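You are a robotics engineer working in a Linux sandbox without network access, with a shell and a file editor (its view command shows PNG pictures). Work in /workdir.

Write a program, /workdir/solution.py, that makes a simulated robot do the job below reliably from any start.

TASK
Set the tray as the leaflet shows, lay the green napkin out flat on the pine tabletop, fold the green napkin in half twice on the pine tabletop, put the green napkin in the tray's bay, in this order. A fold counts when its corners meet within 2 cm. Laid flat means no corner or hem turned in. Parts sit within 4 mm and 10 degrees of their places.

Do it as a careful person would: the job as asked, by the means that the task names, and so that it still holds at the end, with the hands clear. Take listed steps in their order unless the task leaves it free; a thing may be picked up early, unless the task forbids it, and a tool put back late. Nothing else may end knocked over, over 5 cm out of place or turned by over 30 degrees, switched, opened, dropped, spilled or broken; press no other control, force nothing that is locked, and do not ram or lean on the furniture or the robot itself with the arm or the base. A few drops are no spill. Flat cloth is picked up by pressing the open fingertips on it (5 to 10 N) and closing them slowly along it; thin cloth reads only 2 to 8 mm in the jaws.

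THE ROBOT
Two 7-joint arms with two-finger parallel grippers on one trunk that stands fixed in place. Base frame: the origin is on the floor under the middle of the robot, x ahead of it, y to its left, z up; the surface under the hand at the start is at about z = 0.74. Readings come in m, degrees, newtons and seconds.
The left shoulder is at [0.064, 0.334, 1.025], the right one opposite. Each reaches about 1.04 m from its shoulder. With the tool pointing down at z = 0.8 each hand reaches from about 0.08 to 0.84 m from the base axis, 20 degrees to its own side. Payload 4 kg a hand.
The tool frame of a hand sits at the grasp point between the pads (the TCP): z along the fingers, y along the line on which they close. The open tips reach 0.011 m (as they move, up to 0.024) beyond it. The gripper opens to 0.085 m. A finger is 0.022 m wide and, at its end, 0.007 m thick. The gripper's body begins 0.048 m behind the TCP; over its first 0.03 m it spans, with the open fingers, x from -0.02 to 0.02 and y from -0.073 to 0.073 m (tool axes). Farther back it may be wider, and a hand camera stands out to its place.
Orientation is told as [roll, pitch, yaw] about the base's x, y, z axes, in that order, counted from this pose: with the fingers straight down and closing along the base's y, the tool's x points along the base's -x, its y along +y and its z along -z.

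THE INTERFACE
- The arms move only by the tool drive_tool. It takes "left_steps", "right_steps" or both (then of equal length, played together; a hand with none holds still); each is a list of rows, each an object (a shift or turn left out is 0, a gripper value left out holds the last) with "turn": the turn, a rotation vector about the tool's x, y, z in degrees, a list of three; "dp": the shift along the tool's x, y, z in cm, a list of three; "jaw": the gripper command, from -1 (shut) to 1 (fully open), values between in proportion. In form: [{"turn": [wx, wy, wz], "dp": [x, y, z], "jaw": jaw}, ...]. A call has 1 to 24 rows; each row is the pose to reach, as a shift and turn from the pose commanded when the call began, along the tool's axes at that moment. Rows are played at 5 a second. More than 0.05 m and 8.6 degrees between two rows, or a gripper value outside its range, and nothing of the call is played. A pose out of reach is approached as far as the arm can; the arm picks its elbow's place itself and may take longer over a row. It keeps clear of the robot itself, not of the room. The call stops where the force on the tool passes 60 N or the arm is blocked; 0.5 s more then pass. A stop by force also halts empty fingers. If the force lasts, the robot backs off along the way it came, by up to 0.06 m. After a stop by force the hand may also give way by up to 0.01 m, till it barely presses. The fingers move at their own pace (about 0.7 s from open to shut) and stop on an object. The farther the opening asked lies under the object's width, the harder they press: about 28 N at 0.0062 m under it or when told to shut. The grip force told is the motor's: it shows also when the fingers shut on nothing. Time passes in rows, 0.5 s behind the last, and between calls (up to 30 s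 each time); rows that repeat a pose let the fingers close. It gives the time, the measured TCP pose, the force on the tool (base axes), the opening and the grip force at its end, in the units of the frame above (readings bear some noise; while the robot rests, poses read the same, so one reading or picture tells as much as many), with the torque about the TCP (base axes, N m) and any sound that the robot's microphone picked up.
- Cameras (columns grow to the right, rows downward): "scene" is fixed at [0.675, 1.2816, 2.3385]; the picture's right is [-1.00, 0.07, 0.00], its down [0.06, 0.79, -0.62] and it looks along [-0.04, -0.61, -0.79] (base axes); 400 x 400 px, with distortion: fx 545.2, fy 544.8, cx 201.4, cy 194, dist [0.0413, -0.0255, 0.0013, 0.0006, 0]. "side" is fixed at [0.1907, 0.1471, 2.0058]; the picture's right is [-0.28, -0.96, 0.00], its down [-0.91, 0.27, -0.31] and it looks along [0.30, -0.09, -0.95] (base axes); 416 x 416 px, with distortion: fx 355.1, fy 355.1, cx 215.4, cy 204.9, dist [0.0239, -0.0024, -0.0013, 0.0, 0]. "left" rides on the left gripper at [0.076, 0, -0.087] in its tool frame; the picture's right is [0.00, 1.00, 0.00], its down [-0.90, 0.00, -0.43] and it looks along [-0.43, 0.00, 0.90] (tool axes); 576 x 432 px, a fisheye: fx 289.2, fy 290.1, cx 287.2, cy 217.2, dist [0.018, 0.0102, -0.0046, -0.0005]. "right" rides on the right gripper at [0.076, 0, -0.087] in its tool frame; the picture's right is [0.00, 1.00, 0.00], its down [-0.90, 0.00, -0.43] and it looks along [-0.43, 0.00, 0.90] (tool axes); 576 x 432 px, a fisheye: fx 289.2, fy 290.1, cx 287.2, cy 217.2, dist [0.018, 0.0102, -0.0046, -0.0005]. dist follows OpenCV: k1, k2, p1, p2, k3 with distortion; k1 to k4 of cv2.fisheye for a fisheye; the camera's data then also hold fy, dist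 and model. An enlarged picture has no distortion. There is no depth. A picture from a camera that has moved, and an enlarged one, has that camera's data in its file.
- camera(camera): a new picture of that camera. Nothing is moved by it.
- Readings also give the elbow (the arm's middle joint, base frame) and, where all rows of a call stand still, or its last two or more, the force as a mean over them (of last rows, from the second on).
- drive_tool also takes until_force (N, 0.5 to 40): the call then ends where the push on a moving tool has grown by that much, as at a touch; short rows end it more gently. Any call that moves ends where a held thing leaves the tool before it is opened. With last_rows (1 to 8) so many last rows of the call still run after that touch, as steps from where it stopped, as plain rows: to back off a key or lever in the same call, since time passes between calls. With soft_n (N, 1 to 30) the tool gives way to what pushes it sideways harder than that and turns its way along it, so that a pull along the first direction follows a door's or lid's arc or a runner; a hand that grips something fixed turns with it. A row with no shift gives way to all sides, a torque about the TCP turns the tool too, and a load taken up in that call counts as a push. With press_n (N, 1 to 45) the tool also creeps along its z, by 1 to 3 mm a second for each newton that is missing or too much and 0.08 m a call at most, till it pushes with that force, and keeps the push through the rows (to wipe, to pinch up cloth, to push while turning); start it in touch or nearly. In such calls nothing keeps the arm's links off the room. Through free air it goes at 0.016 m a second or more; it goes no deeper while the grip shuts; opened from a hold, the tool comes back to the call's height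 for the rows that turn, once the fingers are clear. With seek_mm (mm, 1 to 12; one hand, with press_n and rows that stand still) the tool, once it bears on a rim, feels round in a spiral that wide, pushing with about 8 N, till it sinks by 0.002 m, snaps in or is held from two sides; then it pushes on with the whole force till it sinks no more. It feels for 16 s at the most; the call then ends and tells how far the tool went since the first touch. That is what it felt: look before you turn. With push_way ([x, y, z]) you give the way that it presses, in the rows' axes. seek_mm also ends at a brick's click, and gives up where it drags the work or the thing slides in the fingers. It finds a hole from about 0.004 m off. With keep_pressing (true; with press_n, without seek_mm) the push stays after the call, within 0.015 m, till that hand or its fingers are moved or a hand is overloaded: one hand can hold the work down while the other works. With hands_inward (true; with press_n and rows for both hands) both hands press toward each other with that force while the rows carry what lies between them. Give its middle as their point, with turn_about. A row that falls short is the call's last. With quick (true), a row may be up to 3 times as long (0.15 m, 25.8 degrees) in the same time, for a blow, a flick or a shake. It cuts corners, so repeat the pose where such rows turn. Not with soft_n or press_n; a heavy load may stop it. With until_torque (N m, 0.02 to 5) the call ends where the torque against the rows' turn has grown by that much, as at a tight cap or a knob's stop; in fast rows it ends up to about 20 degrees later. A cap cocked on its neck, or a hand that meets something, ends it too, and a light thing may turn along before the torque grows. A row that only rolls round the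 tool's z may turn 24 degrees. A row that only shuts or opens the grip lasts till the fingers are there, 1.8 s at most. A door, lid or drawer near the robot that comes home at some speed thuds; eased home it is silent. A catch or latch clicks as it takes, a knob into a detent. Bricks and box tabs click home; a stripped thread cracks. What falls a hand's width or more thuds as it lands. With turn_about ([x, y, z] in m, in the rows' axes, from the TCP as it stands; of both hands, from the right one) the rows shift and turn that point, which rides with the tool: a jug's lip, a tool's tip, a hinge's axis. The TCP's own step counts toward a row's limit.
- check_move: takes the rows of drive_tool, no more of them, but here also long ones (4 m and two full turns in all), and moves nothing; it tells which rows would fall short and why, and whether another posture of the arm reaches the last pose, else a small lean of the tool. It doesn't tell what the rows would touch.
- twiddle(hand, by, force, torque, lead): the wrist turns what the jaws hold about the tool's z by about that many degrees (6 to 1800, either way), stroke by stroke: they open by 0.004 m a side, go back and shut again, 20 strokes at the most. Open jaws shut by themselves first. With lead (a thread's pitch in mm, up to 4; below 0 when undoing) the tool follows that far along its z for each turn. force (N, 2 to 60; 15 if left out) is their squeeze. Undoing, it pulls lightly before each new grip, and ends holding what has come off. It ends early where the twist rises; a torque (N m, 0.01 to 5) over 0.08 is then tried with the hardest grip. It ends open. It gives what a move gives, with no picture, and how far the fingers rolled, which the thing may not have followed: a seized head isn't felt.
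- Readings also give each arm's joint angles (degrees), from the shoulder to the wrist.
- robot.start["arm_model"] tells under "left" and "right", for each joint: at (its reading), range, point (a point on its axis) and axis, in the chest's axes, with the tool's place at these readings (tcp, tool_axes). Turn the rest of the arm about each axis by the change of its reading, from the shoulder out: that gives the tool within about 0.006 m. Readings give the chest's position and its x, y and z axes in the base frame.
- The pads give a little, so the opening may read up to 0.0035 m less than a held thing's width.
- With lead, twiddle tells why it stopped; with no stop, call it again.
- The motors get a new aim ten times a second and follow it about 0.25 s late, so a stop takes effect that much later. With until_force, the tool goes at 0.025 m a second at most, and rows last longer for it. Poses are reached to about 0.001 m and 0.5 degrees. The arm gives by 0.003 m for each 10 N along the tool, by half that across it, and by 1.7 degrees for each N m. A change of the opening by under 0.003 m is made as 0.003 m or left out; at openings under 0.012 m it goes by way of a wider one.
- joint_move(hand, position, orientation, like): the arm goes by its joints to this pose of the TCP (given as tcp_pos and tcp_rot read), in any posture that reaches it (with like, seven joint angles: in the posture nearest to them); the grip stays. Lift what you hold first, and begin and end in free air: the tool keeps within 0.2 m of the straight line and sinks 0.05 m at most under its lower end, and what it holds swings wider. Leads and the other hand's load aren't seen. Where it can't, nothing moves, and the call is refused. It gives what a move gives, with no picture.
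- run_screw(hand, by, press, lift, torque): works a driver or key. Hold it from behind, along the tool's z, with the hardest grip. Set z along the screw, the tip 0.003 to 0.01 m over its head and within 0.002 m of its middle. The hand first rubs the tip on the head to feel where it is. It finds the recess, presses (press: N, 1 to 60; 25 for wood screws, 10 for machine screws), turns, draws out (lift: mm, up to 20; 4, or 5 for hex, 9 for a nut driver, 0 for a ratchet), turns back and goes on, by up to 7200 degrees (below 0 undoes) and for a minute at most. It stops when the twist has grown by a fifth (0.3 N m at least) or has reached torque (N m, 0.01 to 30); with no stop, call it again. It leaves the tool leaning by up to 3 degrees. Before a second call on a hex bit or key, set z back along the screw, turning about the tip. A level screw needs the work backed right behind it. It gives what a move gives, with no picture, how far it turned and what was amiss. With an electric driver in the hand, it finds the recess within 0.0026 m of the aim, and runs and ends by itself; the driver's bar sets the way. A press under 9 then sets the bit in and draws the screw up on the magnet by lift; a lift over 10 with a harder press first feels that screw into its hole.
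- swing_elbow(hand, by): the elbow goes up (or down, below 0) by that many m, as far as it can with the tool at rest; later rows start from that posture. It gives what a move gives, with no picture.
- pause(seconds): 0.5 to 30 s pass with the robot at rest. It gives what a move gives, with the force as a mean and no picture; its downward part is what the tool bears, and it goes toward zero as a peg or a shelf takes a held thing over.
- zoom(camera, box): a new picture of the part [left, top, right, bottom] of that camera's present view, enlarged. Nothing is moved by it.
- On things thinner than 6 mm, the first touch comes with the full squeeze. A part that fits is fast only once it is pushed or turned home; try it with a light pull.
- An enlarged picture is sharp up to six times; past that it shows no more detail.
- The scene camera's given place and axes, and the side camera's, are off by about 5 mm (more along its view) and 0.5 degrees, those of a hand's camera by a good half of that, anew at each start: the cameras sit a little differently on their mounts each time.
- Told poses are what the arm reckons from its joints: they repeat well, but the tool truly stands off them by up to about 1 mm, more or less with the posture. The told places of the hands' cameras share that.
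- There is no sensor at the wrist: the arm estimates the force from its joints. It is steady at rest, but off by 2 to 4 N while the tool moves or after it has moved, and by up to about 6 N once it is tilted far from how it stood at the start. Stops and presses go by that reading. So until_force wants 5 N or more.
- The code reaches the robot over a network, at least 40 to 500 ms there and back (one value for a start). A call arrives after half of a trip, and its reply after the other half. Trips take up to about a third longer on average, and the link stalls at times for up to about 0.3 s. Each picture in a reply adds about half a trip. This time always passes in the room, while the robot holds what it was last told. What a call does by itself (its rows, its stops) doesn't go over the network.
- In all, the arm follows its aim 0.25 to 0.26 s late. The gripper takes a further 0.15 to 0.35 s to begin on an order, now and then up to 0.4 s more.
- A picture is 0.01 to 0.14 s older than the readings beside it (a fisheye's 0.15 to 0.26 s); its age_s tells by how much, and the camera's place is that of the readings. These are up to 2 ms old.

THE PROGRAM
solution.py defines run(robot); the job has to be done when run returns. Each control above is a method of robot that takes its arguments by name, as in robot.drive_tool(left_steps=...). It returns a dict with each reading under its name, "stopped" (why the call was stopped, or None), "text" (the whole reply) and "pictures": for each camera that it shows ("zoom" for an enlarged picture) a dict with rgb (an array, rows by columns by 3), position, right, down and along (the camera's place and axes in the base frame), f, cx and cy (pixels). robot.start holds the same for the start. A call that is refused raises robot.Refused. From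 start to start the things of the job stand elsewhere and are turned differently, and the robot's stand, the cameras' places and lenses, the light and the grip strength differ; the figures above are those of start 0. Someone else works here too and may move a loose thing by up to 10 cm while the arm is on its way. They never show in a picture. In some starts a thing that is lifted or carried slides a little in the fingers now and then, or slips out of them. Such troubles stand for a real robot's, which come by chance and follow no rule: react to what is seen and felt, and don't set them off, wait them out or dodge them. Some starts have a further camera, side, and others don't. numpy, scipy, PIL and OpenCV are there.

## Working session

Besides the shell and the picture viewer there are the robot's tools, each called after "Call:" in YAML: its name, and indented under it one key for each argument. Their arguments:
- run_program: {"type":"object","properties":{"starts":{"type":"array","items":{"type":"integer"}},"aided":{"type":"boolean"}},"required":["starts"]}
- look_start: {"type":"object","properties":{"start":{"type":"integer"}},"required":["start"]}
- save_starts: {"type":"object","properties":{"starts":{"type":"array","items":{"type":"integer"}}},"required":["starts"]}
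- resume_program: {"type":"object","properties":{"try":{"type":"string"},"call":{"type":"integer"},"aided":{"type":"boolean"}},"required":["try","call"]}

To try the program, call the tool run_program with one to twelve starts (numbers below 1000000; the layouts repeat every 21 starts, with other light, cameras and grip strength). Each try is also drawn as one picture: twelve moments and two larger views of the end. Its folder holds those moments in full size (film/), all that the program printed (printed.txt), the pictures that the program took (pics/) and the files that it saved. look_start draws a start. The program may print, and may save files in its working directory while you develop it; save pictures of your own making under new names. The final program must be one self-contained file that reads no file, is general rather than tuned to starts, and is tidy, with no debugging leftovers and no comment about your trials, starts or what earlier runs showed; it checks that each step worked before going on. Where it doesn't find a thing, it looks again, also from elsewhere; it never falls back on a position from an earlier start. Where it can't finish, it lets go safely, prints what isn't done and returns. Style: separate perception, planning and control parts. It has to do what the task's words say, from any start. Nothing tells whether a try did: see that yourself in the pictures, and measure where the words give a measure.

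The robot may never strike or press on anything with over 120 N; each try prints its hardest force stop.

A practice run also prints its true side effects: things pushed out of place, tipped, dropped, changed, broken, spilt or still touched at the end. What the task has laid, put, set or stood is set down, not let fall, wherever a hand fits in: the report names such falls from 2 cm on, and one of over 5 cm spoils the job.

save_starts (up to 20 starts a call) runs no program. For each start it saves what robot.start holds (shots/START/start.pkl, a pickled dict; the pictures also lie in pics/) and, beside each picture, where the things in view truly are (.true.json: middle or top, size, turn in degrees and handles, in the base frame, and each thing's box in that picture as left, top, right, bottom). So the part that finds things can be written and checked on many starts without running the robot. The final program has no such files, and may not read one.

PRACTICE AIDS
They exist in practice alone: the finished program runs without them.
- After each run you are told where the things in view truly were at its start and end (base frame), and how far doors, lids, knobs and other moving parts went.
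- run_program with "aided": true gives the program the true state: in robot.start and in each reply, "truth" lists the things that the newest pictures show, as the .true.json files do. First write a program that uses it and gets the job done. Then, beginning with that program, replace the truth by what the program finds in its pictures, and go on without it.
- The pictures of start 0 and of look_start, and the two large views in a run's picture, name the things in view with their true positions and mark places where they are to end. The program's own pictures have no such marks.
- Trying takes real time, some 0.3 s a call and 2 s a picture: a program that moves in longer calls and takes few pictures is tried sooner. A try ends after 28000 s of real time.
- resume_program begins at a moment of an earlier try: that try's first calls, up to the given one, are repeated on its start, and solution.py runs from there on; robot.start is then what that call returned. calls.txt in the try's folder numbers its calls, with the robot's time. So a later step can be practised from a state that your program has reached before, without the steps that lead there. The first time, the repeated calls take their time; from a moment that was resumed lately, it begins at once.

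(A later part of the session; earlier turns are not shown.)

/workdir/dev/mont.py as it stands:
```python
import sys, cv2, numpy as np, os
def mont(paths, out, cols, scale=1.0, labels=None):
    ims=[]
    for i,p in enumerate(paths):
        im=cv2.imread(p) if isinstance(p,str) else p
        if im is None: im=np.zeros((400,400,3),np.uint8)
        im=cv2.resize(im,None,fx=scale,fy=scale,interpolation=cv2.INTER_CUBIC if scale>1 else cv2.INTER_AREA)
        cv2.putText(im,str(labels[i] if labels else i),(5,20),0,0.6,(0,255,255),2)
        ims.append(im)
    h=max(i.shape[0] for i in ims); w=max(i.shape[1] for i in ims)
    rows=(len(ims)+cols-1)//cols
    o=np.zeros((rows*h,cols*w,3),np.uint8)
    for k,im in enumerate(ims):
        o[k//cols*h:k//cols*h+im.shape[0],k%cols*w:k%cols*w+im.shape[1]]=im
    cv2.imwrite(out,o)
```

View /workdir/dev/a.png

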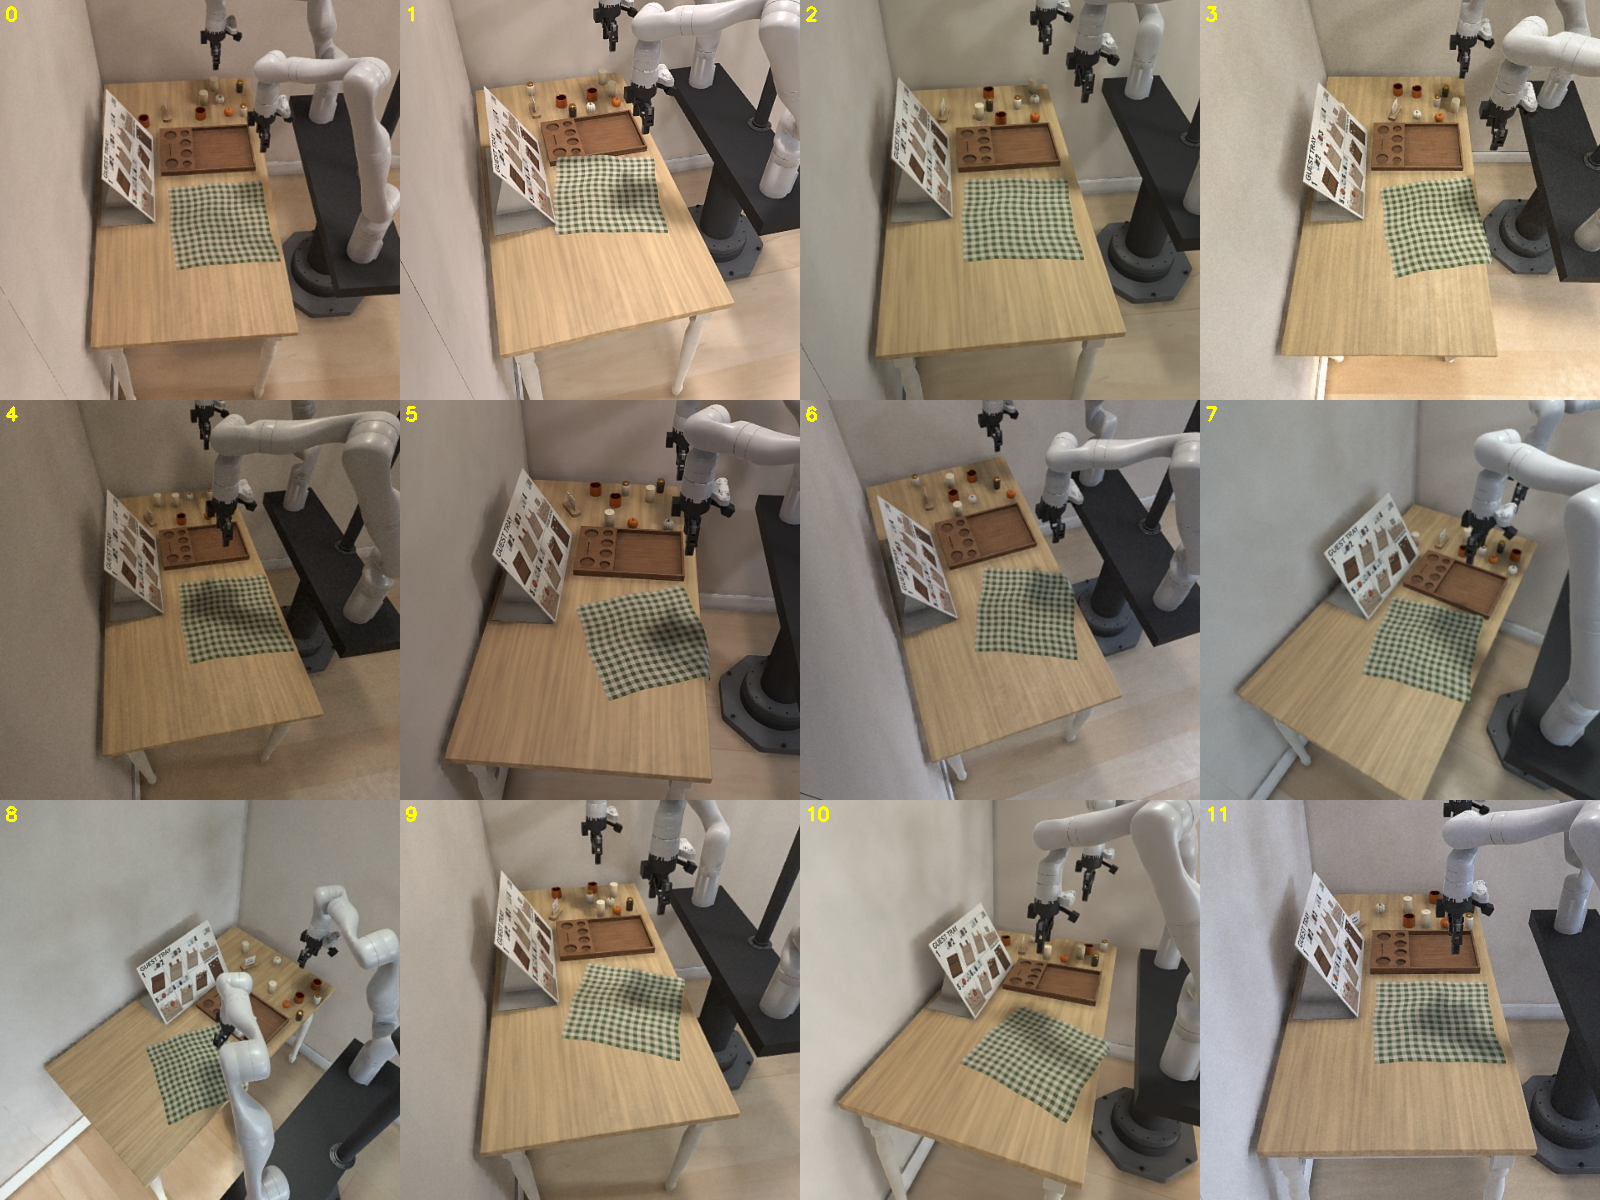

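View /workdir/dev/b.png

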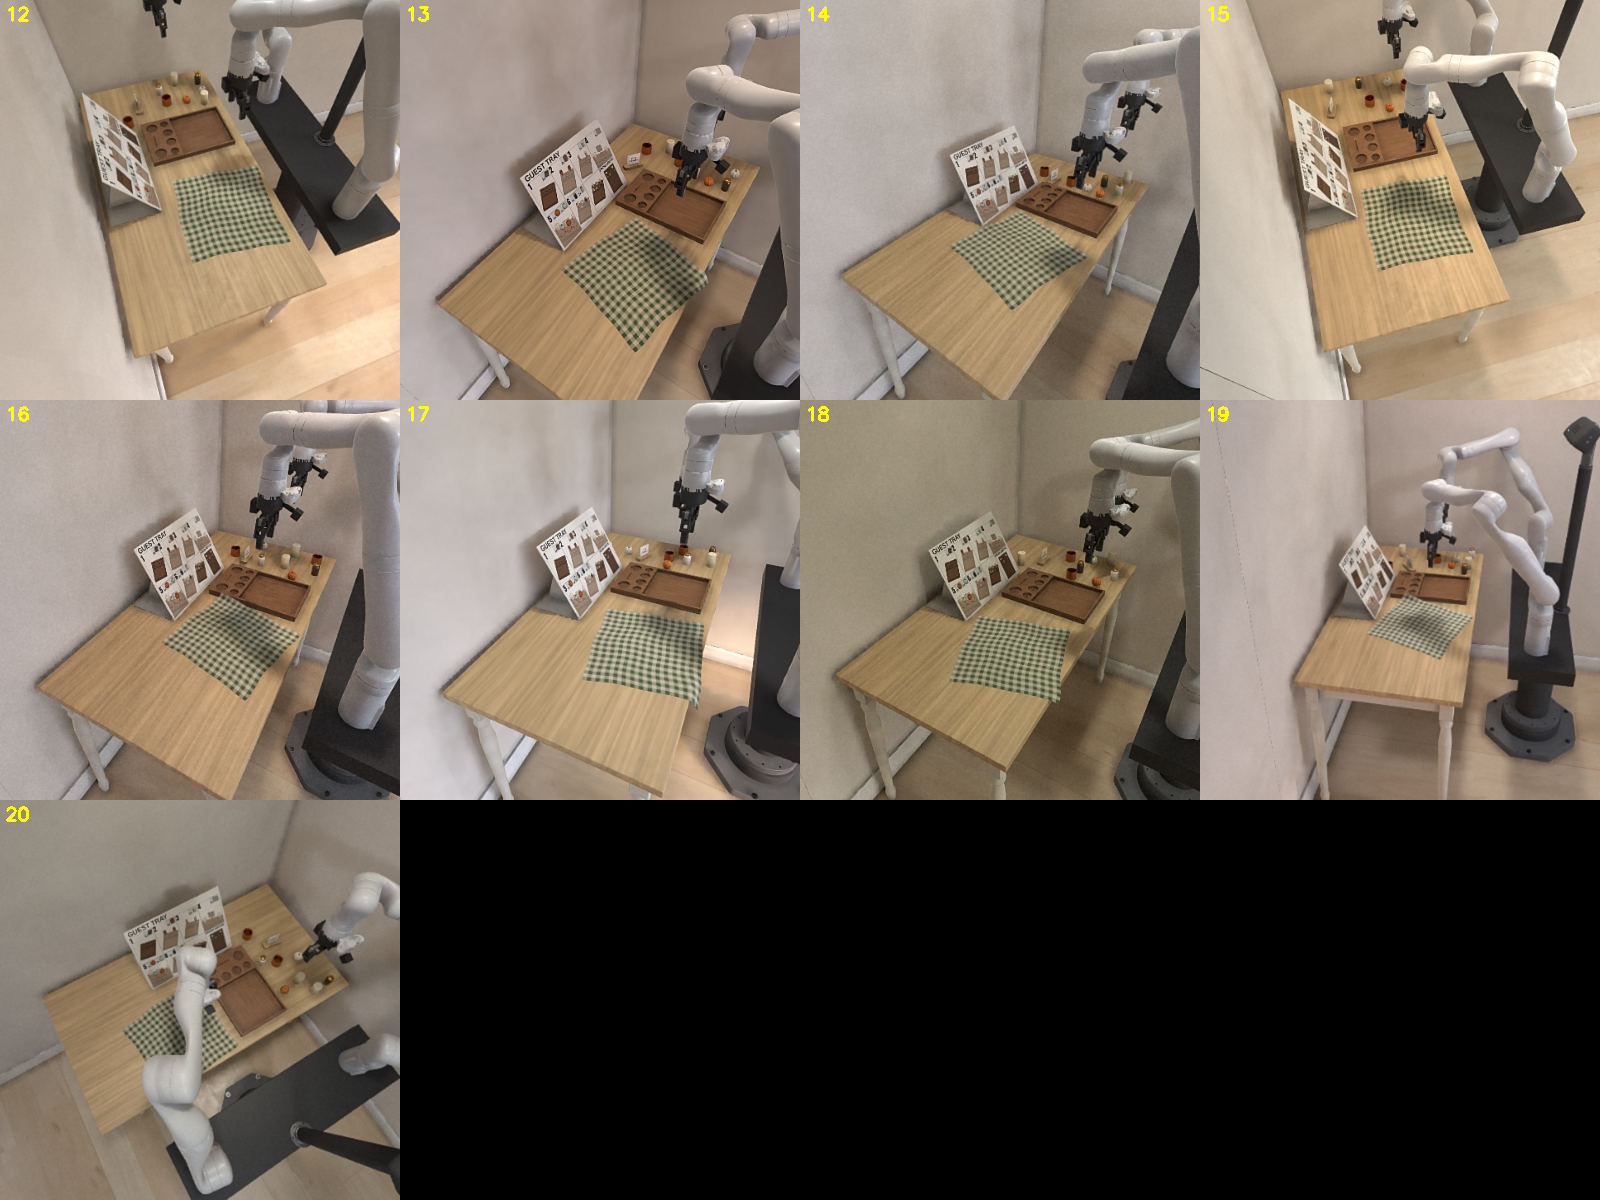

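```bash
cd /workdir; cat > dev/truth.py <<'E'
import json,glob,numpy as np
def things(i):
    out=[]
    for f in sorted(glob.glob(f'/workdir/shots/{i}/pics/*.true.json')):
        for o in json.load(open(f))['things']:
            c=o.get('centre',o.get('top'))
            if not any(p['name']==o['name'] and np.allclose(p.get('centre',p.get('top')),c,atol=0.003) for p in out): out.append(o)
    return out
E
python3 - <<'E'
import sys,pickle; sys.path.insert(0,'dev')
from truth import *
for i in range(21):
    s=pickle.load(open(f'shots/{i}/start.pkl','rb'))
    T=things(i); d={}
    for o in T: d.setdefault(o['name'],[]).append(o)
    tr=d['guest tray'][0]; tb=d['pine tabletop'][0]; lf=d.get('tray leaflet',[None])[0]; n=d['green napkin'][0]
    print(i,'L',s['left_tcp_pos'],'R',s['right_tcp_pos'],'side' in s['pictures'],'table',tb['top'],tb['yaw'],'tray',tr['centre'][:2],tr['yaw'],'leaf',lf and (lf['centre'][:2],lf['yaw']))
    print('     nap',n['corners'],n['top_z'],n['lies_open'])
    print('     ',' '.join(f"{k.replace('mini ','')[:6]}({o['centre'][0]-tr['centre'][0]:.3f},{o['centre'][1]-tr['centre'][1]:.3f}{','+str(o['yaw']) if 'card' in k else ''})" for k in d for o in d[k] if k not in('guest tray','pine tabletop','green napkin','tray leaflet',"tray's bay",'thanks card')), [k for k in d if k not in ('guest tray','pine tabletop','green napkin','tray leaflet',"tray's bay",'thanks card','copper cup','salt shaker','pepper shaker','mini white pumpkin','mini orange pumpkin','votive candle','card block')])
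E
```

```text
0 L [0.376, 0.0168, 0.9897] R [0.4983, -0.3805, 1.0187] True table [0.64, 0.0, 0.74] -90.0 tray [0.545, -0.17] -90.0 leaf None
     nap [[0.351, -0.006, 0.741], [0.702, 0.003, 0.741], [0.686, 0.356, 0.741], [0.335, 0.347, 0.741]] 0.743 1.0
      copper(0.009,-0.194) copper(0.242,-0.166) salt s(-0.167,-0.194) pepper(-0.170,-0.341) white (-0.079,-0.277) orange(-0.107,-0.197) votive(-0.061,-0.359) votive(-0.009,-0.274) card b(0.150,-0.217,-85.0) []
1 L [0.5046, 0.2016, 1.0095] R [0.4954, -0.2232, 1.0427] True table [0.69, 0.1, 0.74] -90.0 tray [0.595, -0.07] -90.0 leaf ([0.895, 0.105], -90.0)
     nap [[0.753, 0.045, 0.753], [0.81, 0.354, 0.744], [0.467, 0.428, 0.741], [0.403, 0.08, 0.741]] 0.781 1.0
      copper(-0.057,-0.256) copper(0.075,-0.239) salt s(0.185,-0.347) pepper(0.045,-0.156) white (-0.032,-0.175) orange(-0.142,-0.185) votive(-0.141,-0.263) votive(-0.126,-0.358) card b(0.189,-0.219,-87.0) []
2 L [0.4398, 0.1329, 1.0709] R [0.4882, -0.2385, 1.0302] True table [0.74, 0.15, 0.74] -90.0 tray [0.645, -0.02] -90.0 leaf None
     nap [[0.805, 0.132, 0.741], [0.827, 0.484, 0.741], [0.477, 0.512, 0.741], [0.455, 0.16, 0.741]] 0.743 1.0
      copper(0.002,-0.164) copper(0.034,-0.348) salt s(-0.075,-0.257) pepper(0.038,-0.255) white (-0.151,-0.288) orange(-0.132,-0.163) votive(0.083,-0.201) votive(-0.154,-0.370) []
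3 L [0.4381, 0.1401, 1.0669] R [0.4872, -0.2413, 1.0001] True table [0.74, 0.1, 0.74] -90.0 tray [0.645, -0.07] -90.0 leaf None
     nap [[0.443, 0.069, 0.741], [0.789, 0.125, 0.741], [0.726, 0.473, 0.741], [0.392, 0.416, 0.713]] 0.744 1.0
      copper(-0.005,-0.304) copper(0.080,-0.318) salt s(-0.093,-0.243) pepper(-0.134,-0.303) white (-0.003,-0.167) orange(-0.098,-0.152) votive(-0.169,-0.208) votive(0.322,-0.177) card b(0.092,-0.192,-110.0) []
4 L [0.5257, 0.1384, 1.0226] R [0.489, -0.3925, 1.0637] True table [0.64, 0.05, 0.74] -90.0 tray [0.545, -0.12] -90.0 leaf ([0.841, 0.002], -91.0)
     nap [[0.678, 0.074, 0.741], [0.684, 0.426, 0.741], [0.333, 0.439, 0.741], [0.328, 0.085, 0.741]] 0.743 1.0
      copper(0.068,-0.180) copper(0.312,-0.199) salt s(-0.100,-0.344) pepper(-0.179,-0.210) white (0.002,-0.355) orange(-0.059,-0.189) votive(0.162,-0.329) votive(0.077,-0.315) card b(0.211,-0.215,-69.0) []
5 L [0.4964, 0.221, 1.0594] R [0.4999, -0.2113, 0.9944] True table [0.74, 0.1, 0.74] -90.0 tray [0.645, -0.07] -90.0 leaf None
     nap [[0.472, 0.062, 0.741], [0.802, 0.182, 0.741], [0.676, 0.512, 0.741], [0.403, 0.404, 0.716]] 0.745 1.0
      copper(0.067,-0.285) copper(0.148,-0.352) salt s(0.032,-0.356) pepper(-0.102,-0.387) white (-0.130,-0.159) orange(-0.004,-0.156) votive(-0.063,-0.320) votive(0.081,-0.155) []
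6 L [0.4495, 0.0962, 1.0297] R [0.4778, -0.4059, 0.9966] True table [0.69, 0.0, 0.74] -90.0 tray [0.595, -0.17] -90.0 leaf None
     nap [[0.645, -0.026, 0.741], [0.782, 0.299, 0.741], [0.462, 0.442, 0.741], [0.347, 0.117, 0.703]] 0.743 1.0
      copper(0.065,-0.241) copper(-0.042,-0.327) salt s(0.198,-0.374) pepper(-0.131,-0.247) white (-0.005,-0.198) orange(-0.171,-0.173) votive(0.070,-0.151) votive(0.057,-0.317) card b(0.177,-0.254,-93.0) []
7 L [0.4483, 0.1033, 1.0832] R [0.4125, -0.203, 1.0831] True table [0.64, 0.1, 0.74] -90.0 tray [0.545, -0.07] -90.0 leaf None
     nap [[0.387, 0.04, 0.748], [0.73, 0.112, 0.741], [0.651, 0.456, 0.741], [0.307, 0.384, 0.741]] 0.748 1.0
      copper(-0.162,-0.266) copper(0.042,-0.184) salt s(-0.030,-0.222) pepper(-0.092,-0.282) white (-0.178,-0.171) orange(-0.086,-0.197) votive(0.259,-0.140) votive(0.068,-0.282) []
8 L [0.458, 0.04, 0.993] R [0.4544, -0.4325, 1.0451] True table [0.69, -0.05, 0.74] -90.0 tray [0.595, -0.22] -90.0 leaf None
     nap [[0.638, -0.102, 0.751], [0.778, 0.198, 0.741], [0.465, 0.354, 0.741], [0.347, 0.034, 0.695]] 0.763 1.0
      copper(-0.139,-0.243) copper(-0.152,-0.365) salt s(-0.203,-0.293) pepper(-0.200,-0.158) white (0.079,-0.365) orange(-0.118,-0.176) votive(0.245,-0.312) votive(-0.015,-0.198) card b(0.163,-0.250,-112.0) []
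9 L [0.4383, 0.1393, 1.0471] R [0.547, -0.3073, 0.9929] True table [0.64, 0.05, 0.74] -90.0 tray [0.545, -0.12] -90.0 leaf None
     nap [[0.623, 0.018, 0.741], [0.75, 0.348, 0.741], [0.425, 0.48, 0.741], [0.301, 0.151, 0.734]] 0.743 1.0
      copper(-0.009,-0.376) copper(0.161,-0.350) salt s(0.016,-0.279) pepper(-0.148,-0.197) white (-0.070,-0.243) orange(-0.086,-0.174) votive(-0.098,-0.319) votive(-0.015,-0.176) card b(0.175,-0.199,-116.0) []
10 L [0.5017, 0.2091, 1.0165] R [0.4264, -0.1721, 1.0637] True table [0.59, 0.15, 0.74] -90.0 tray [0.495, -0.02] -90.0 leaf ([0.793, 0.101], -91.0)
     nap [[0.573, 0.177, 0.741], [0.667, 0.518, 0.741], [0.33, 0.617, 0.741], [0.246, 0.276, 0.719]] 0.743 1.0
      copper(-0.098,-0.312) copper(0.297,-0.273) salt s(-0.164,-0.356) pepper(-0.141,-0.201) white (0.174,-0.340) orange(-0.008,-0.192) votive(0.072,-0.195) votive(-0.071,-0.247) card b(0.197,-0.236,-82.0) []
11 L [0.5323, 0.11, 0.9805] R [0.4775, -0.4065, 1.0485] True table [0.69, 0.0, 0.74] -90.0 tray [0.595, -0.17] -90.0 leaf ([0.899, -0.05], -90.0)
     nap [[0.402, -0.013, 0.741], [0.752, -0.014, 0.741], [0.748, 0.338, 0.741], [0.396, 0.34, 0.741]] 0.743 1.0
      copper(-0.060,-0.361) copper(0.046,-0.187) salt s(-0.174,-0.173) pepper(-0.194,-0.281) white (0.156,-0.282) orange(-0.089,-0.173) votive(-0.015,-0.180) votive(0.049,-0.280) []
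12 L [0.3758, -0.0143, 1.0389] R [0.4883, -0.5475, 1.0438] True table [0.59, -0.05, 0.74] -90.0 tray [0.495, -0.22] -90.0 leaf None
     nap [[0.625, -0.012, 0.741], [0.661, 0.339, 0.741], [0.313, 0.381, 0.741], [0.277, 0.029, 0.741]] 0.743 1.0
      copper(0.025,-0.234) copper(0.225,-0.151) salt s(0.040,-0.314) pepper(-0.162,-0.326) white (-0.160,-0.247) orange(-0.067,-0.211) votive(-0.052,-0.357) votive(-0.144,-0.179) card b(0.162,-0.246,-91.0) []
13 L [0.4431, 0.1199, 1.0465] R [0.4902, -0.2352, 1.0432] True table [0.64, 0.1, 0.74] -90.0 tray [0.545, -0.07] -90.0 leaf None
     nap [[0.621, 0.059, 0.741], [0.715, 0.399, 0.741], [0.378, 0.499, 0.741], [0.296, 0.158, 0.717]] 0.743 1.0
      copper(0.239,-0.251) copper(0.076,-0.253) salt s(0.022,-0.152) pepper(-0.145,-0.206) white (-0.151,-0.301) orange(-0.077,-0.195) votive(-0.008,-0.213) votive(0.153,-0.309) card b(0.239,-0.128,-126.0) []
14 L [0.4414, 0.1278, 1.041] R [0.4571, -0.2942, 1.0659] True table [0.69, 0.05, 0.74] -90.0 tray [0.595, -0.12] -90.0 leaf None
     nap [[0.737, 0.006, 0.741], [0.826, 0.347, 0.741], [0.488, 0.442, 0.741], [0.399, 0.1, 0.741]] 0.743 1.0
      copper(0.228,-0.219) copper(0.073,-0.203) salt s(-0.137,-0.254) pepper(-0.057,-0.286) white (-0.012,-0.194) orange(-0.078,-0.181) votive(-0.133,-0.387) votive(0.077,-0.295) card b(0.154,-0.182,-96.0) []
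15 L [0.5132, 0.1797, 1.0425] R [0.4712, -0.2711, 1.0536] True table [0.64, 0.1, 0.74] -90.0 tray [0.545, -0.07] -90.0 leaf ([0.849, 0.05], -90.0)
     nap [[0.717, 0.134, 0.741], [0.729, 0.487, 0.741], [0.379, 0.506, 0.741], [0.366, 0.153, 0.741]] 0.743 1.0
      copper(-0.152,-0.297) copper(0.031,-0.239) salt s(-0.138,-0.180) pepper(0.056,-0.362) white (-0.078,-0.343) orange(-0.046,-0.179) votive(0.317,-0.187) votive(0.193,-0.366) card b(0.204,-0.240,-109.0) []
16 L [0.4437, 0.1202, 1.0839] R [0.4637, -0.2831, 1.083] True table [0.59, 0.1, 0.74] -90.0 tray [0.495, -0.07] -90.0 leaf ([0.799, 0.05], -90.0)
     nap [[0.621, 0.046, 0.756], [0.684, 0.372, 0.741], [0.341, 0.444, 0.741], [0.275, 0.097, 0.741]] 0.77 1.0
      copper(0.216,-0.231) copper(-0.149,-0.342) salt s(0.074,-0.204) pepper(-0.165,-0.246) white (0.117,-0.353) orange(-0.086,-0.160) votive(-0.029,-0.236) votive(-0.042,-0.360) card b(0.151,-0.214,-90.0) []
17 L [0.4448, 0.1164, 1.0747] R [0.5373, -0.2933, 0.9915] True table [0.64, 0.1, 0.74] -90.0 tray [0.545, -0.07] -90.0 leaf None
     nap [[0.344, 0.089, 0.741], [0.689, 0.152, 0.741], [0.62, 0.498, 0.741], [0.295, 0.435, 0.707]] 0.744 1.0
      copper(0.035,-0.248) copper(-0.010,-0.339) salt s(-0.049,-0.244) pepper(-0.142,-0.357) white (0.232,-0.233) orange(0.024,-0.174) votive(0.319,-0.182) votive(-0.151,-0.271) card b(0.151,-0.219,-114.0) []
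18 L [0.4432, 0.124, 1.0875] R [0.5209, -0.3006, 0.9882] True table [0.74, 0.1, 0.74] -90.0 tray [0.645, -0.07] -90.0 leaf None
     nap [[0.499, 0.098, 0.741], [0.835, 0.201, 0.741], [0.724, 0.537, 0.741], [0.391, 0.434, 0.73]] 0.743 1.0
      copper(-0.007,-0.171) copper(0.058,-0.316) salt s(-0.171,-0.254) pepper(-0.020,-0.238) white (-0.043,-0.344) orange(-0.121,-0.173) votive(0.239,-0.163) votive(-0.117,-0.376) card b(0.161,-0.240,-88.0) []
19 L [0.5126, 0.1824, 1.0306] R [0.5208, -0.3023, 1.012] True table [0.64, 0.1, 0.74] -90.0 tray [0.545, -0.07] -90.0 leaf ([0.842, 0.037], -91.0)
     nap [[0.66, 0.046, 0.763], [0.764, 0.355, 0.741], [0.432, 0.469, 0.741], [0.324, 0.133, 0.741]] 0.777 1.0
      copper(0.246,-0.156) copper(0.012,-0.287) salt s(-0.163,-0.368) pepper(-0.140,-0.187) white (-0.089,-0.309) orange(-0.071,-0.231) votive(-0.156,-0.244) votive(0.205,-0.325) card b(0.143,-0.185,-51.0) []
20 L [0.5331, 0.106, 0.9815] R [0.4414, -0.3171, 1.0699] True table [0.64, 0.05, 0.74] -90.0 tray [0.545, -0.12] -90.0 leaf ([0.84, 0.008], -89.0)
     nap [[0.344, 0.021, 0.741], [0.692, 0.062, 0.741], [0.645, 0.411, 0.741], [0.297, 0.371, 0.735]] 0.743 1.0
      copper(0.028,-0.211) copper(0.212,-0.172) salt s(0.064,-0.153) pepper(-0.164,-0.347) white (0.001,-0.310) orange(-0.101,-0.161) votive(-0.092,-0.239) votive(-0.166,-0.273) card b(0.123,-0.250,-96.0) []
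```

```bash
cd /workdir; cat > dev/base.py <<'E'
import numpy as np, cv2, pickle
from scipy.spatial.transform import Rotation as Rot
R0 = np.diag([-1., 1., -1.])
def rpy(r): return Rot.from_euler('xyz', r, degrees=True).as_matrix() @ R0
class Ctl:
    def __init__(s, robot):
        s.r = robot; s.last = robot.start
        s.p = {h: np.array(robot.start[h+'_tcp_pos']) for h in ('left','right')}
        s.R = {h: rpy(robot.start[h+'_tcp_rot']) for h in ('left','right')}
    def move(s, h, p=None, R=None, jaw=None, step=0.04, **kw):
        p = s.p[h] if p is None else np.array(p, float); R = s.R[h] if R is None else R
        while True:
            d = s.R[h].T @ (p - s.p[h]); w = Rot.from_matrix(s.R[h].T @ R).as_rotvec(degrees=True)
            n = int(max(1, np.ceil(np.linalg.norm(d)/step), np.ceil(np.linalg.norm(w)/8)))
            m = min(n, 24)
            rows = [dict(dp=list(d*100*(k+1)/n), turn=list(w*(k+1)/n)) for k in range(m)]
            if jaw is not None:
                for r in rows: r['jaw'] = jaw
            s.last = s.r.drive_tool(**{h+'_steps': rows}, **kw)
            s.p[h] = s.p[h] + s.R[h] @ d * m/n; s.R[h] = s.R[h] @ Rot.from_rotvec(w*m/n, degrees=True).as_matrix()
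            if s.last['stopped']:
                s.p[h] = np.array(s.last[h+'_tcp_pos']); s.R[h] = rpy(s.last[h+'_tcp_rot']); return s.last
            if m == n: return s.last
E
cat dev/base.py > solution.py; cat >> solution.py <<'E'
def run(robot):
    c = Ctl(robot)
    r = c.move('left', [0.40, 0.25, 1.05]); print(r['text'], list(r['pictures']))
    r = c.move('right', [0.62, -0.05, 1.03], rpy([0,-25,0])); print(r['text'])
    r = robot.camera(camera='right'); print(r['text'])
    r = robot.zoom(camera='right', box=[60,40,520,385]); print(r['text']); print({k:v for k,v in r['pictures']['zoom'].items() if k!='rgb'}, r['pictures']['zoom']['rgb'].shape)
    for b in ([60,60,300,240],[280,60,520,240],[60,200,300,380],[280,200,520,380]):
        robot.zoom(camera='right', box=b)
    r = c.move('right', [0.62, -0.17, 0.98], rpy([0,15,0])); print(r['text'])
    r = robot.camera(camera='right')
    r = robot.zoom(camera='right', box=[160,80,420,280])
    r = robot.zoom(camera='scene', box=[130,70,270,190]); print({k:v for k,v in r['pictures']['zoom'].items() if k!='rgb'}, r['pictures']['zoom']['rgb'].shape)
E
```

```text
(no output)
```

Call:
run_program:
  starts: [0]
  aided: true

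```text
start 0: the program ran to its end; ended at 8 s after 12 calls; force stops 0; side effects: none; picture: runs/003_start0/film.png
truly, at the start (base frame, m): copper cup middle [0.554, -0.364, 0.76], turned -65.0 degrees; copper cup middle [0.787, -0.336, 0.76], turned 67.0 degrees; salt shaker middle [0.378, -0.364, 0.769], turned -26.0 degrees; pepper shaker middle [0.375, -0.511, 0.769], turned -60.0 degrees; mini white pumpkin middle [0.466, -0.447, 0.76], turned -93.0 degrees; mini orange pumpkin middle [0.438, -0.367, 0.761], turned -81.0 degrees; thanks card middle [0.695, -0.387, 0.776], turned -85.0 degrees; votive candle middle [0.484, -0.529, 0.774], turned 29.0 degrees; votive candle middle [0.536, -0.444, 0.774], turned 42.0 degrees; green napkin middle [0.523, 0.172, 0.74], its own corners [[0.335, 0.347, 0.741], [0.351, -0.006, 0.741], [0.702, 0.003, 0.741], [0.686, 0.356, 0.741]], 100% lying open; pine tabletop top [0.64, 0.0, 0.74], turned -90.0 degrees; tray's bay top [0.484, -0.17, 0.748], turned -90.0 degrees; card block middle [0.695, -0.387, 0.748], turned -85.0 degrees; guest tray middle [0.545, -0.17, 0.753], turned -90.0 degrees
truly, at the end (base frame, m): copper cup middle [0.554, -0.364, 0.76], turned -65.0 degrees; copper cup middle [0.787, -0.336, 0.76], turned 67.0 degrees; salt shaker middle [0.378, -0.364, 0.769], turned -26.0 degrees; pepper shaker middle [0.375, -0.511, 0.769], turned -60.0 degrees; mini white pumpkin middle [0.466, -0.447, 0.76], turned -93.0 degrees; mini orange pumpkin middle [0.438, -0.367, 0.761], turned -81.0 degrees; thanks card middle [0.695, -0.387, 0.776], turned -85.0 degrees; votive candle middle [0.484, -0.529, 0.774], turned 29.0 degrees; votive candle middle [0.536, -0.444, 0.774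], turned 42.0 degrees; green napkin middle [0.523, 0.172, 0.74], its own corners [[0.335, 0.347, 0.741], [0.351, -0.006, 0.741], [0.702, 0.003, 0.741], [0.686, 0.356, 0.741]], 100% lying open; pine tabletop top [0.64, 0.0, 0.74], turned -90.0 degrees; tray's bay top [0.484, -0.17, 0.748], turned -90.0 degrees; guest tray middle [0.545, -0.17, 0.753], turned -90.0 degrees; tray leaflet middle [0.849, -0.05, 0.873], turned -90.0 degrees; card block middle [0.695, -0.387, 0.748], turned -85.0 degrees
ht_tcp_rot: [-0.1, 0.1, 0.0]
right_force: [-0.1, -0.2, -0.1]
right_wrist_torque: [-0.02, -0.03, -0.07]
right_finger_gap: 0.0852
right_grasp_force: 0.3
right_joint angles: [28.9, 24.9, 53.3, 88.9, -20.3, 76.5, -153.4]
right_elbow: [0.2231, -0.249, 1.404]
left joints allow a turn about the tool's z of: [10.0, -350.0]
chest position: [-0.0001, 0.0, 1.0246]
chest axes: [[1.0, 0.0, 0.0], [0.0, 1.0, 0.0], [0.0, 0.0, 1.0]] []
time: 5.3
left_tcp_pos: [0.4001, 0.2495, 1.0495]
left_tcp_rot: [0.0, -0.1, 0.0]
left_force: [0.7, -0.9, 1.5]
left_wrist_torque: [0.01, 0.22, -0.12]
left_finger_gap: 0.0852
left_grasp_force: 0.1
left_joint angles: [15.6, 6.2, 2.8, 99.2, -0.3, 74.5, 167.2]
left_elbow: [0.1058, 0.3231, 1.443]
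right_tcp_pos: [0.6197, -0.049, 1.0306]
right_tcp_rot: [0.0, -25.1, 0.3]
right_force: [-1.1, -0.2, 0.0]
right_wrist_torque: [-0.04, -0.38, -0.03]
right_finger_gap: 0.0852
right_grasp_force: 0.0
right_joint angles: [71.0, 48.7, 82.6, 76.8, -50.3, 68.2, -175.2]
right_elbow: [0.1752, -0.0309, 1.2979]
right joints allow a turn about the tool's z of: [0.0, -360.0]
chest position: [-0.0001, 0.0, 1.0246]
chest axes: [[1.0, 0.0001, 0.0], [-0.0001, 1.0, 0.0], [0.0, 0.0, 1.0]]
taken
0.84 times; it has an f, cx and cy of its own
{'position': array([ 0.5125, -0.0499,  1.0762]), 'right': array([-3.7e-03,  1.0e+00, -7.0e-04]), 'down': array([0.6348, 0.0028, 0.7727]), 'along': array([ 0.7727,  0.0025, -0.6348]), 'f': 243.0, 'cx': 282.0, 'cy': 295.8, 'age_s': 0.209} (576, 576, 3)
time: 7.6
left_tcp_pos: [0.4004, 0.2492, 1.0494]
left_tcp_rot: [0.0, -0.1, 0.0]
left_force: [0.9, -0.6, 1.8]
left_wrist_torque: [-0.02, 0.25, -0.11]
left_finger_gap: 0.0852
left_grasp_force: 0.1
left_joint angles: [15.6, 6.3, 2.7, 99.2, -0.3, 74.5, 167.2]
left_elbow: [0.1058, 0.3231, 1.443]
right_tcp_pos: [0.6192, -0.1711, 0.9797]
right_tcp_rot: [0.2, 14.7, 0.1]
right_force: [-0.5, -1.6, 0.8]
right_wrist_torque: [0.06, 0.11, 0.03]
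right_finger_gap: 0.0852
right_grasp_force: 0.1
right_joint angles: [29.9, 62.3, 72.0, 35.3, -58.6, 117.4, -175.1]
right_elbow: [0.3901, -0.1521, 1.2151]
right joints allow a turn about the tool's z of: [0.0, -360.0]
chest position: [0.0, -0.0001, 1.0246]
chest axes: [[1.0, -0.0001, 0.0], [0.0001, 1.0, 0.0], [0.0, 0.0, 1.0]]
{'position': array([0.675 , 1.2816, 2.3385]), 'right': array([-0.9975,  0.0706,  0.    ]), 'down': array([ 0.0556,  0.7861, -0.6156]), 'along': array([-0.0435, -0.6141, -0.788 ]), 'f': 1558.1, 'cx': 203.9, 'cy': 382.8, 'age_s': 0.038} (400, 400, 3)
```

```bash
cd /workdir; ls -R runs/003_start0; cat runs/003_start0/calls.txt; python3 -c "
import cv2,glob
import sys; sys.path.insert(0,'dev')
from mont import mont
fs=sorted(f for f in glob.glob('runs/003_start0/pics/*.png') if not '000_' in f)
print(fs)
ims=[cv2.imread(f)[::-1,::-1].copy() for f in fs[:6]]
mont(ims,'dev/a.png',3)
"
```

```text
runs/003_start0:
calls.txt
film
film.png
pics
printed.txt
solution.py

runs/003_start0/film:
00_0s.png
01_0s.png
02_0s.png
03_5s.png
04_5s.png
05_5s.png
06_5s.png
07_5s.png
08_5s.png
09_8s.png
10_8s.png
11_8s.png

runs/003_start0/pics:
000_left.json
000_left.png
000_right.json
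000_right.png
000_scene.json
000_scene.png
000_side.json
000_side.png
004_right.json
004_right.png
005_zoom.json
005_zoom.png
006_zoom.json
006_zoom.png
007_zoom.json
007_zoom.png
008_zoom.json
008_zoom.png
009_zoom.json
009_zoom.png
011_right.json
011_right.png
012_zoom.json
012_zoom.png
013_zoom.json
013_zoom.png
1 2.7 s drive_tool
2 5.3 s drive_tool
3 5.4 s camera
4 5.5 s zoom
5 5.5 s zoom
6 5.6 s zoom
7 5.7 s zoom
8 5.8 s zoom
9 7.6 s drive_tool
10 7.6 s camera
11 7.7 s zoom
12 7.8 s zoom
['runs/003_start0/pics/004_right.png', 'runs/003_start0/pics/005_zoom.png', 'runs/003_start0/pics/006_zoom.png', 'runs/003_start0/pics/007_zoom.png', 'runs/003_start0/pics/008_zoom.png', 'runs/003_start0/pics/009_zoom.png', 'runs/003_start0/pics/011_right.png', 'runs/003_start0/pics/012_zoom.png', 'runs/003_start0/pics/013_zoom.png']
```

View /workdir/dev/a.png

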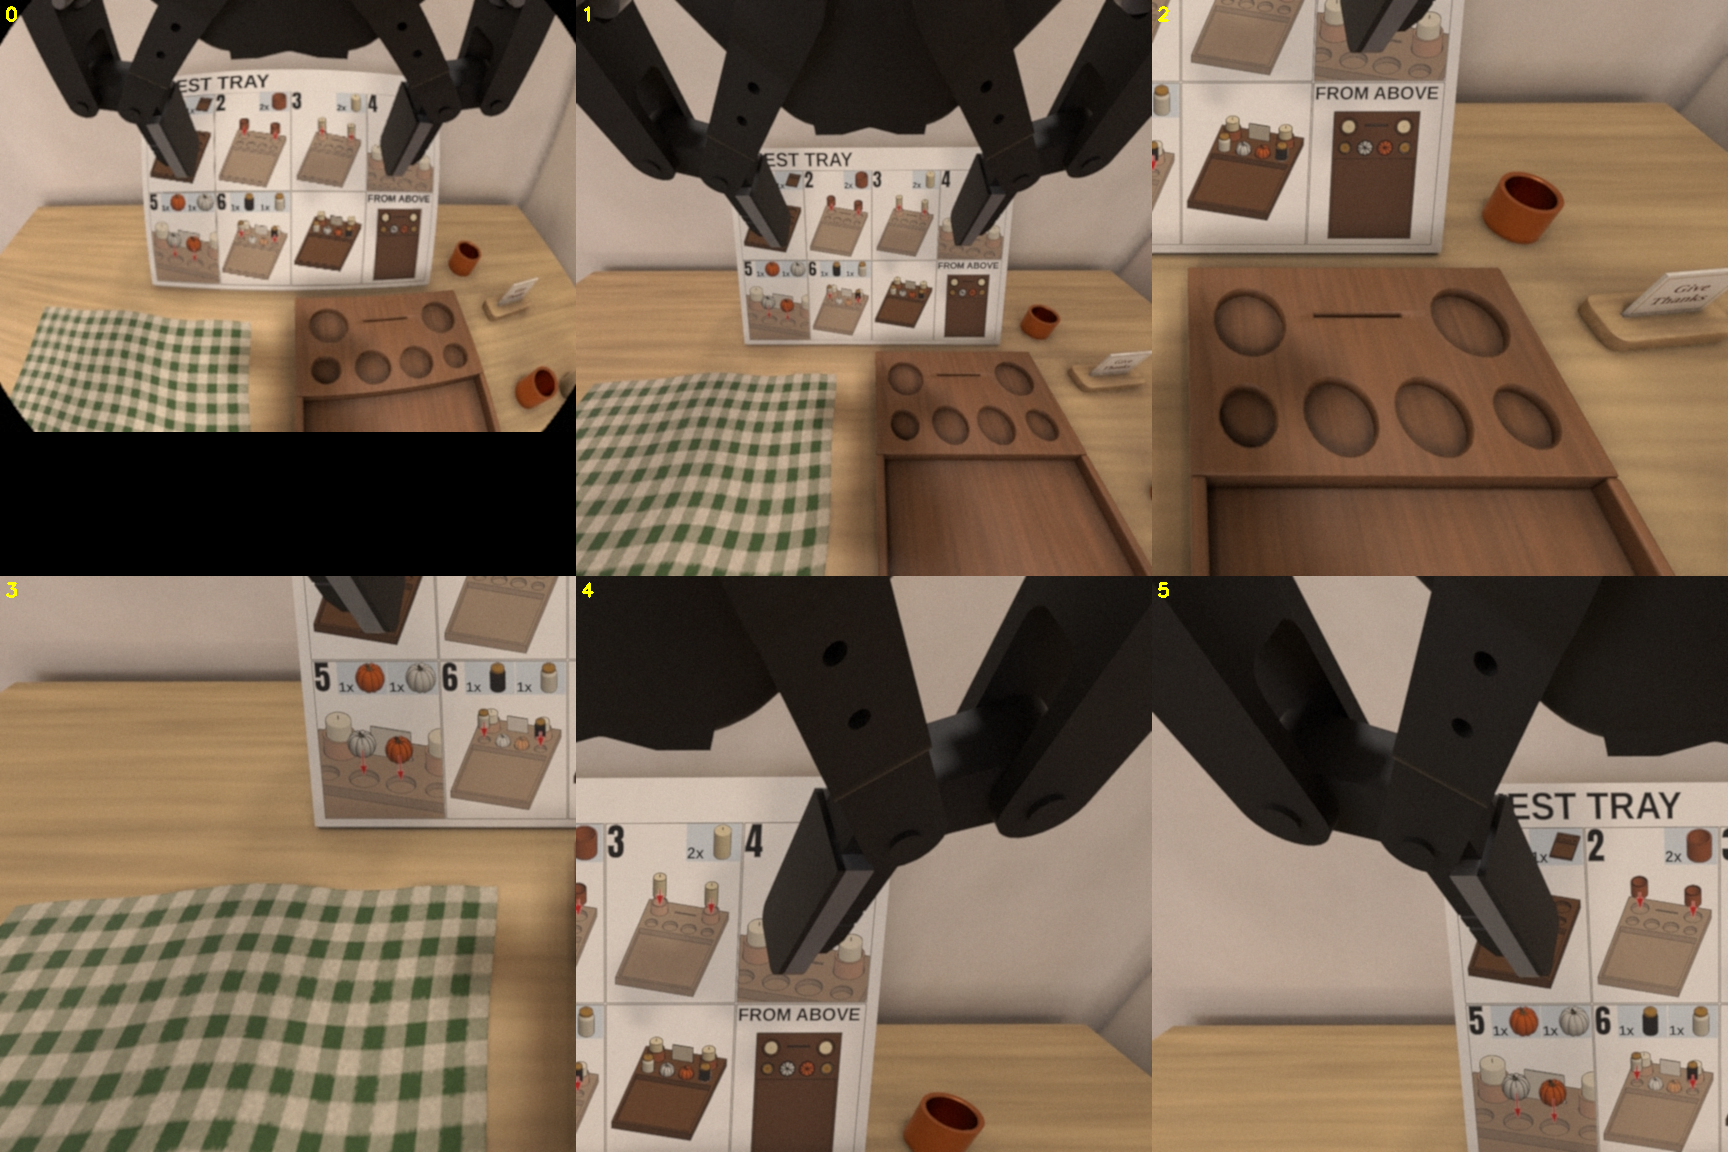

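```bash
cd /workdir; cat dev/base.py > solution.py; cat >> solution.py <<'E'
def run(robot):
    c = Ctl(robot)
    T = {o['name']: o for o in robot.start['truth']}
    print(list(T))
    t = np.array(T['guest tray']['centre'])
    r = c.move('left', [0.40, 0.40, 1.10])
    r = c.move('right', [t[0]+0.10, t[1]+0.12, 1.14], rpy([0,-35,0])); print(r['right_tcp_pos'], r['right_tcp_rot'])
    r = robot.camera(camera='right')
    r = robot.zoom(camera='right', box=[130,0,450,260])
    r = robot.zoom(camera='right', box=[130,20,300,190])
    print([o for o in r['truth'] if 'leaf' in o['name']])
E
```

```text
(no output)
```

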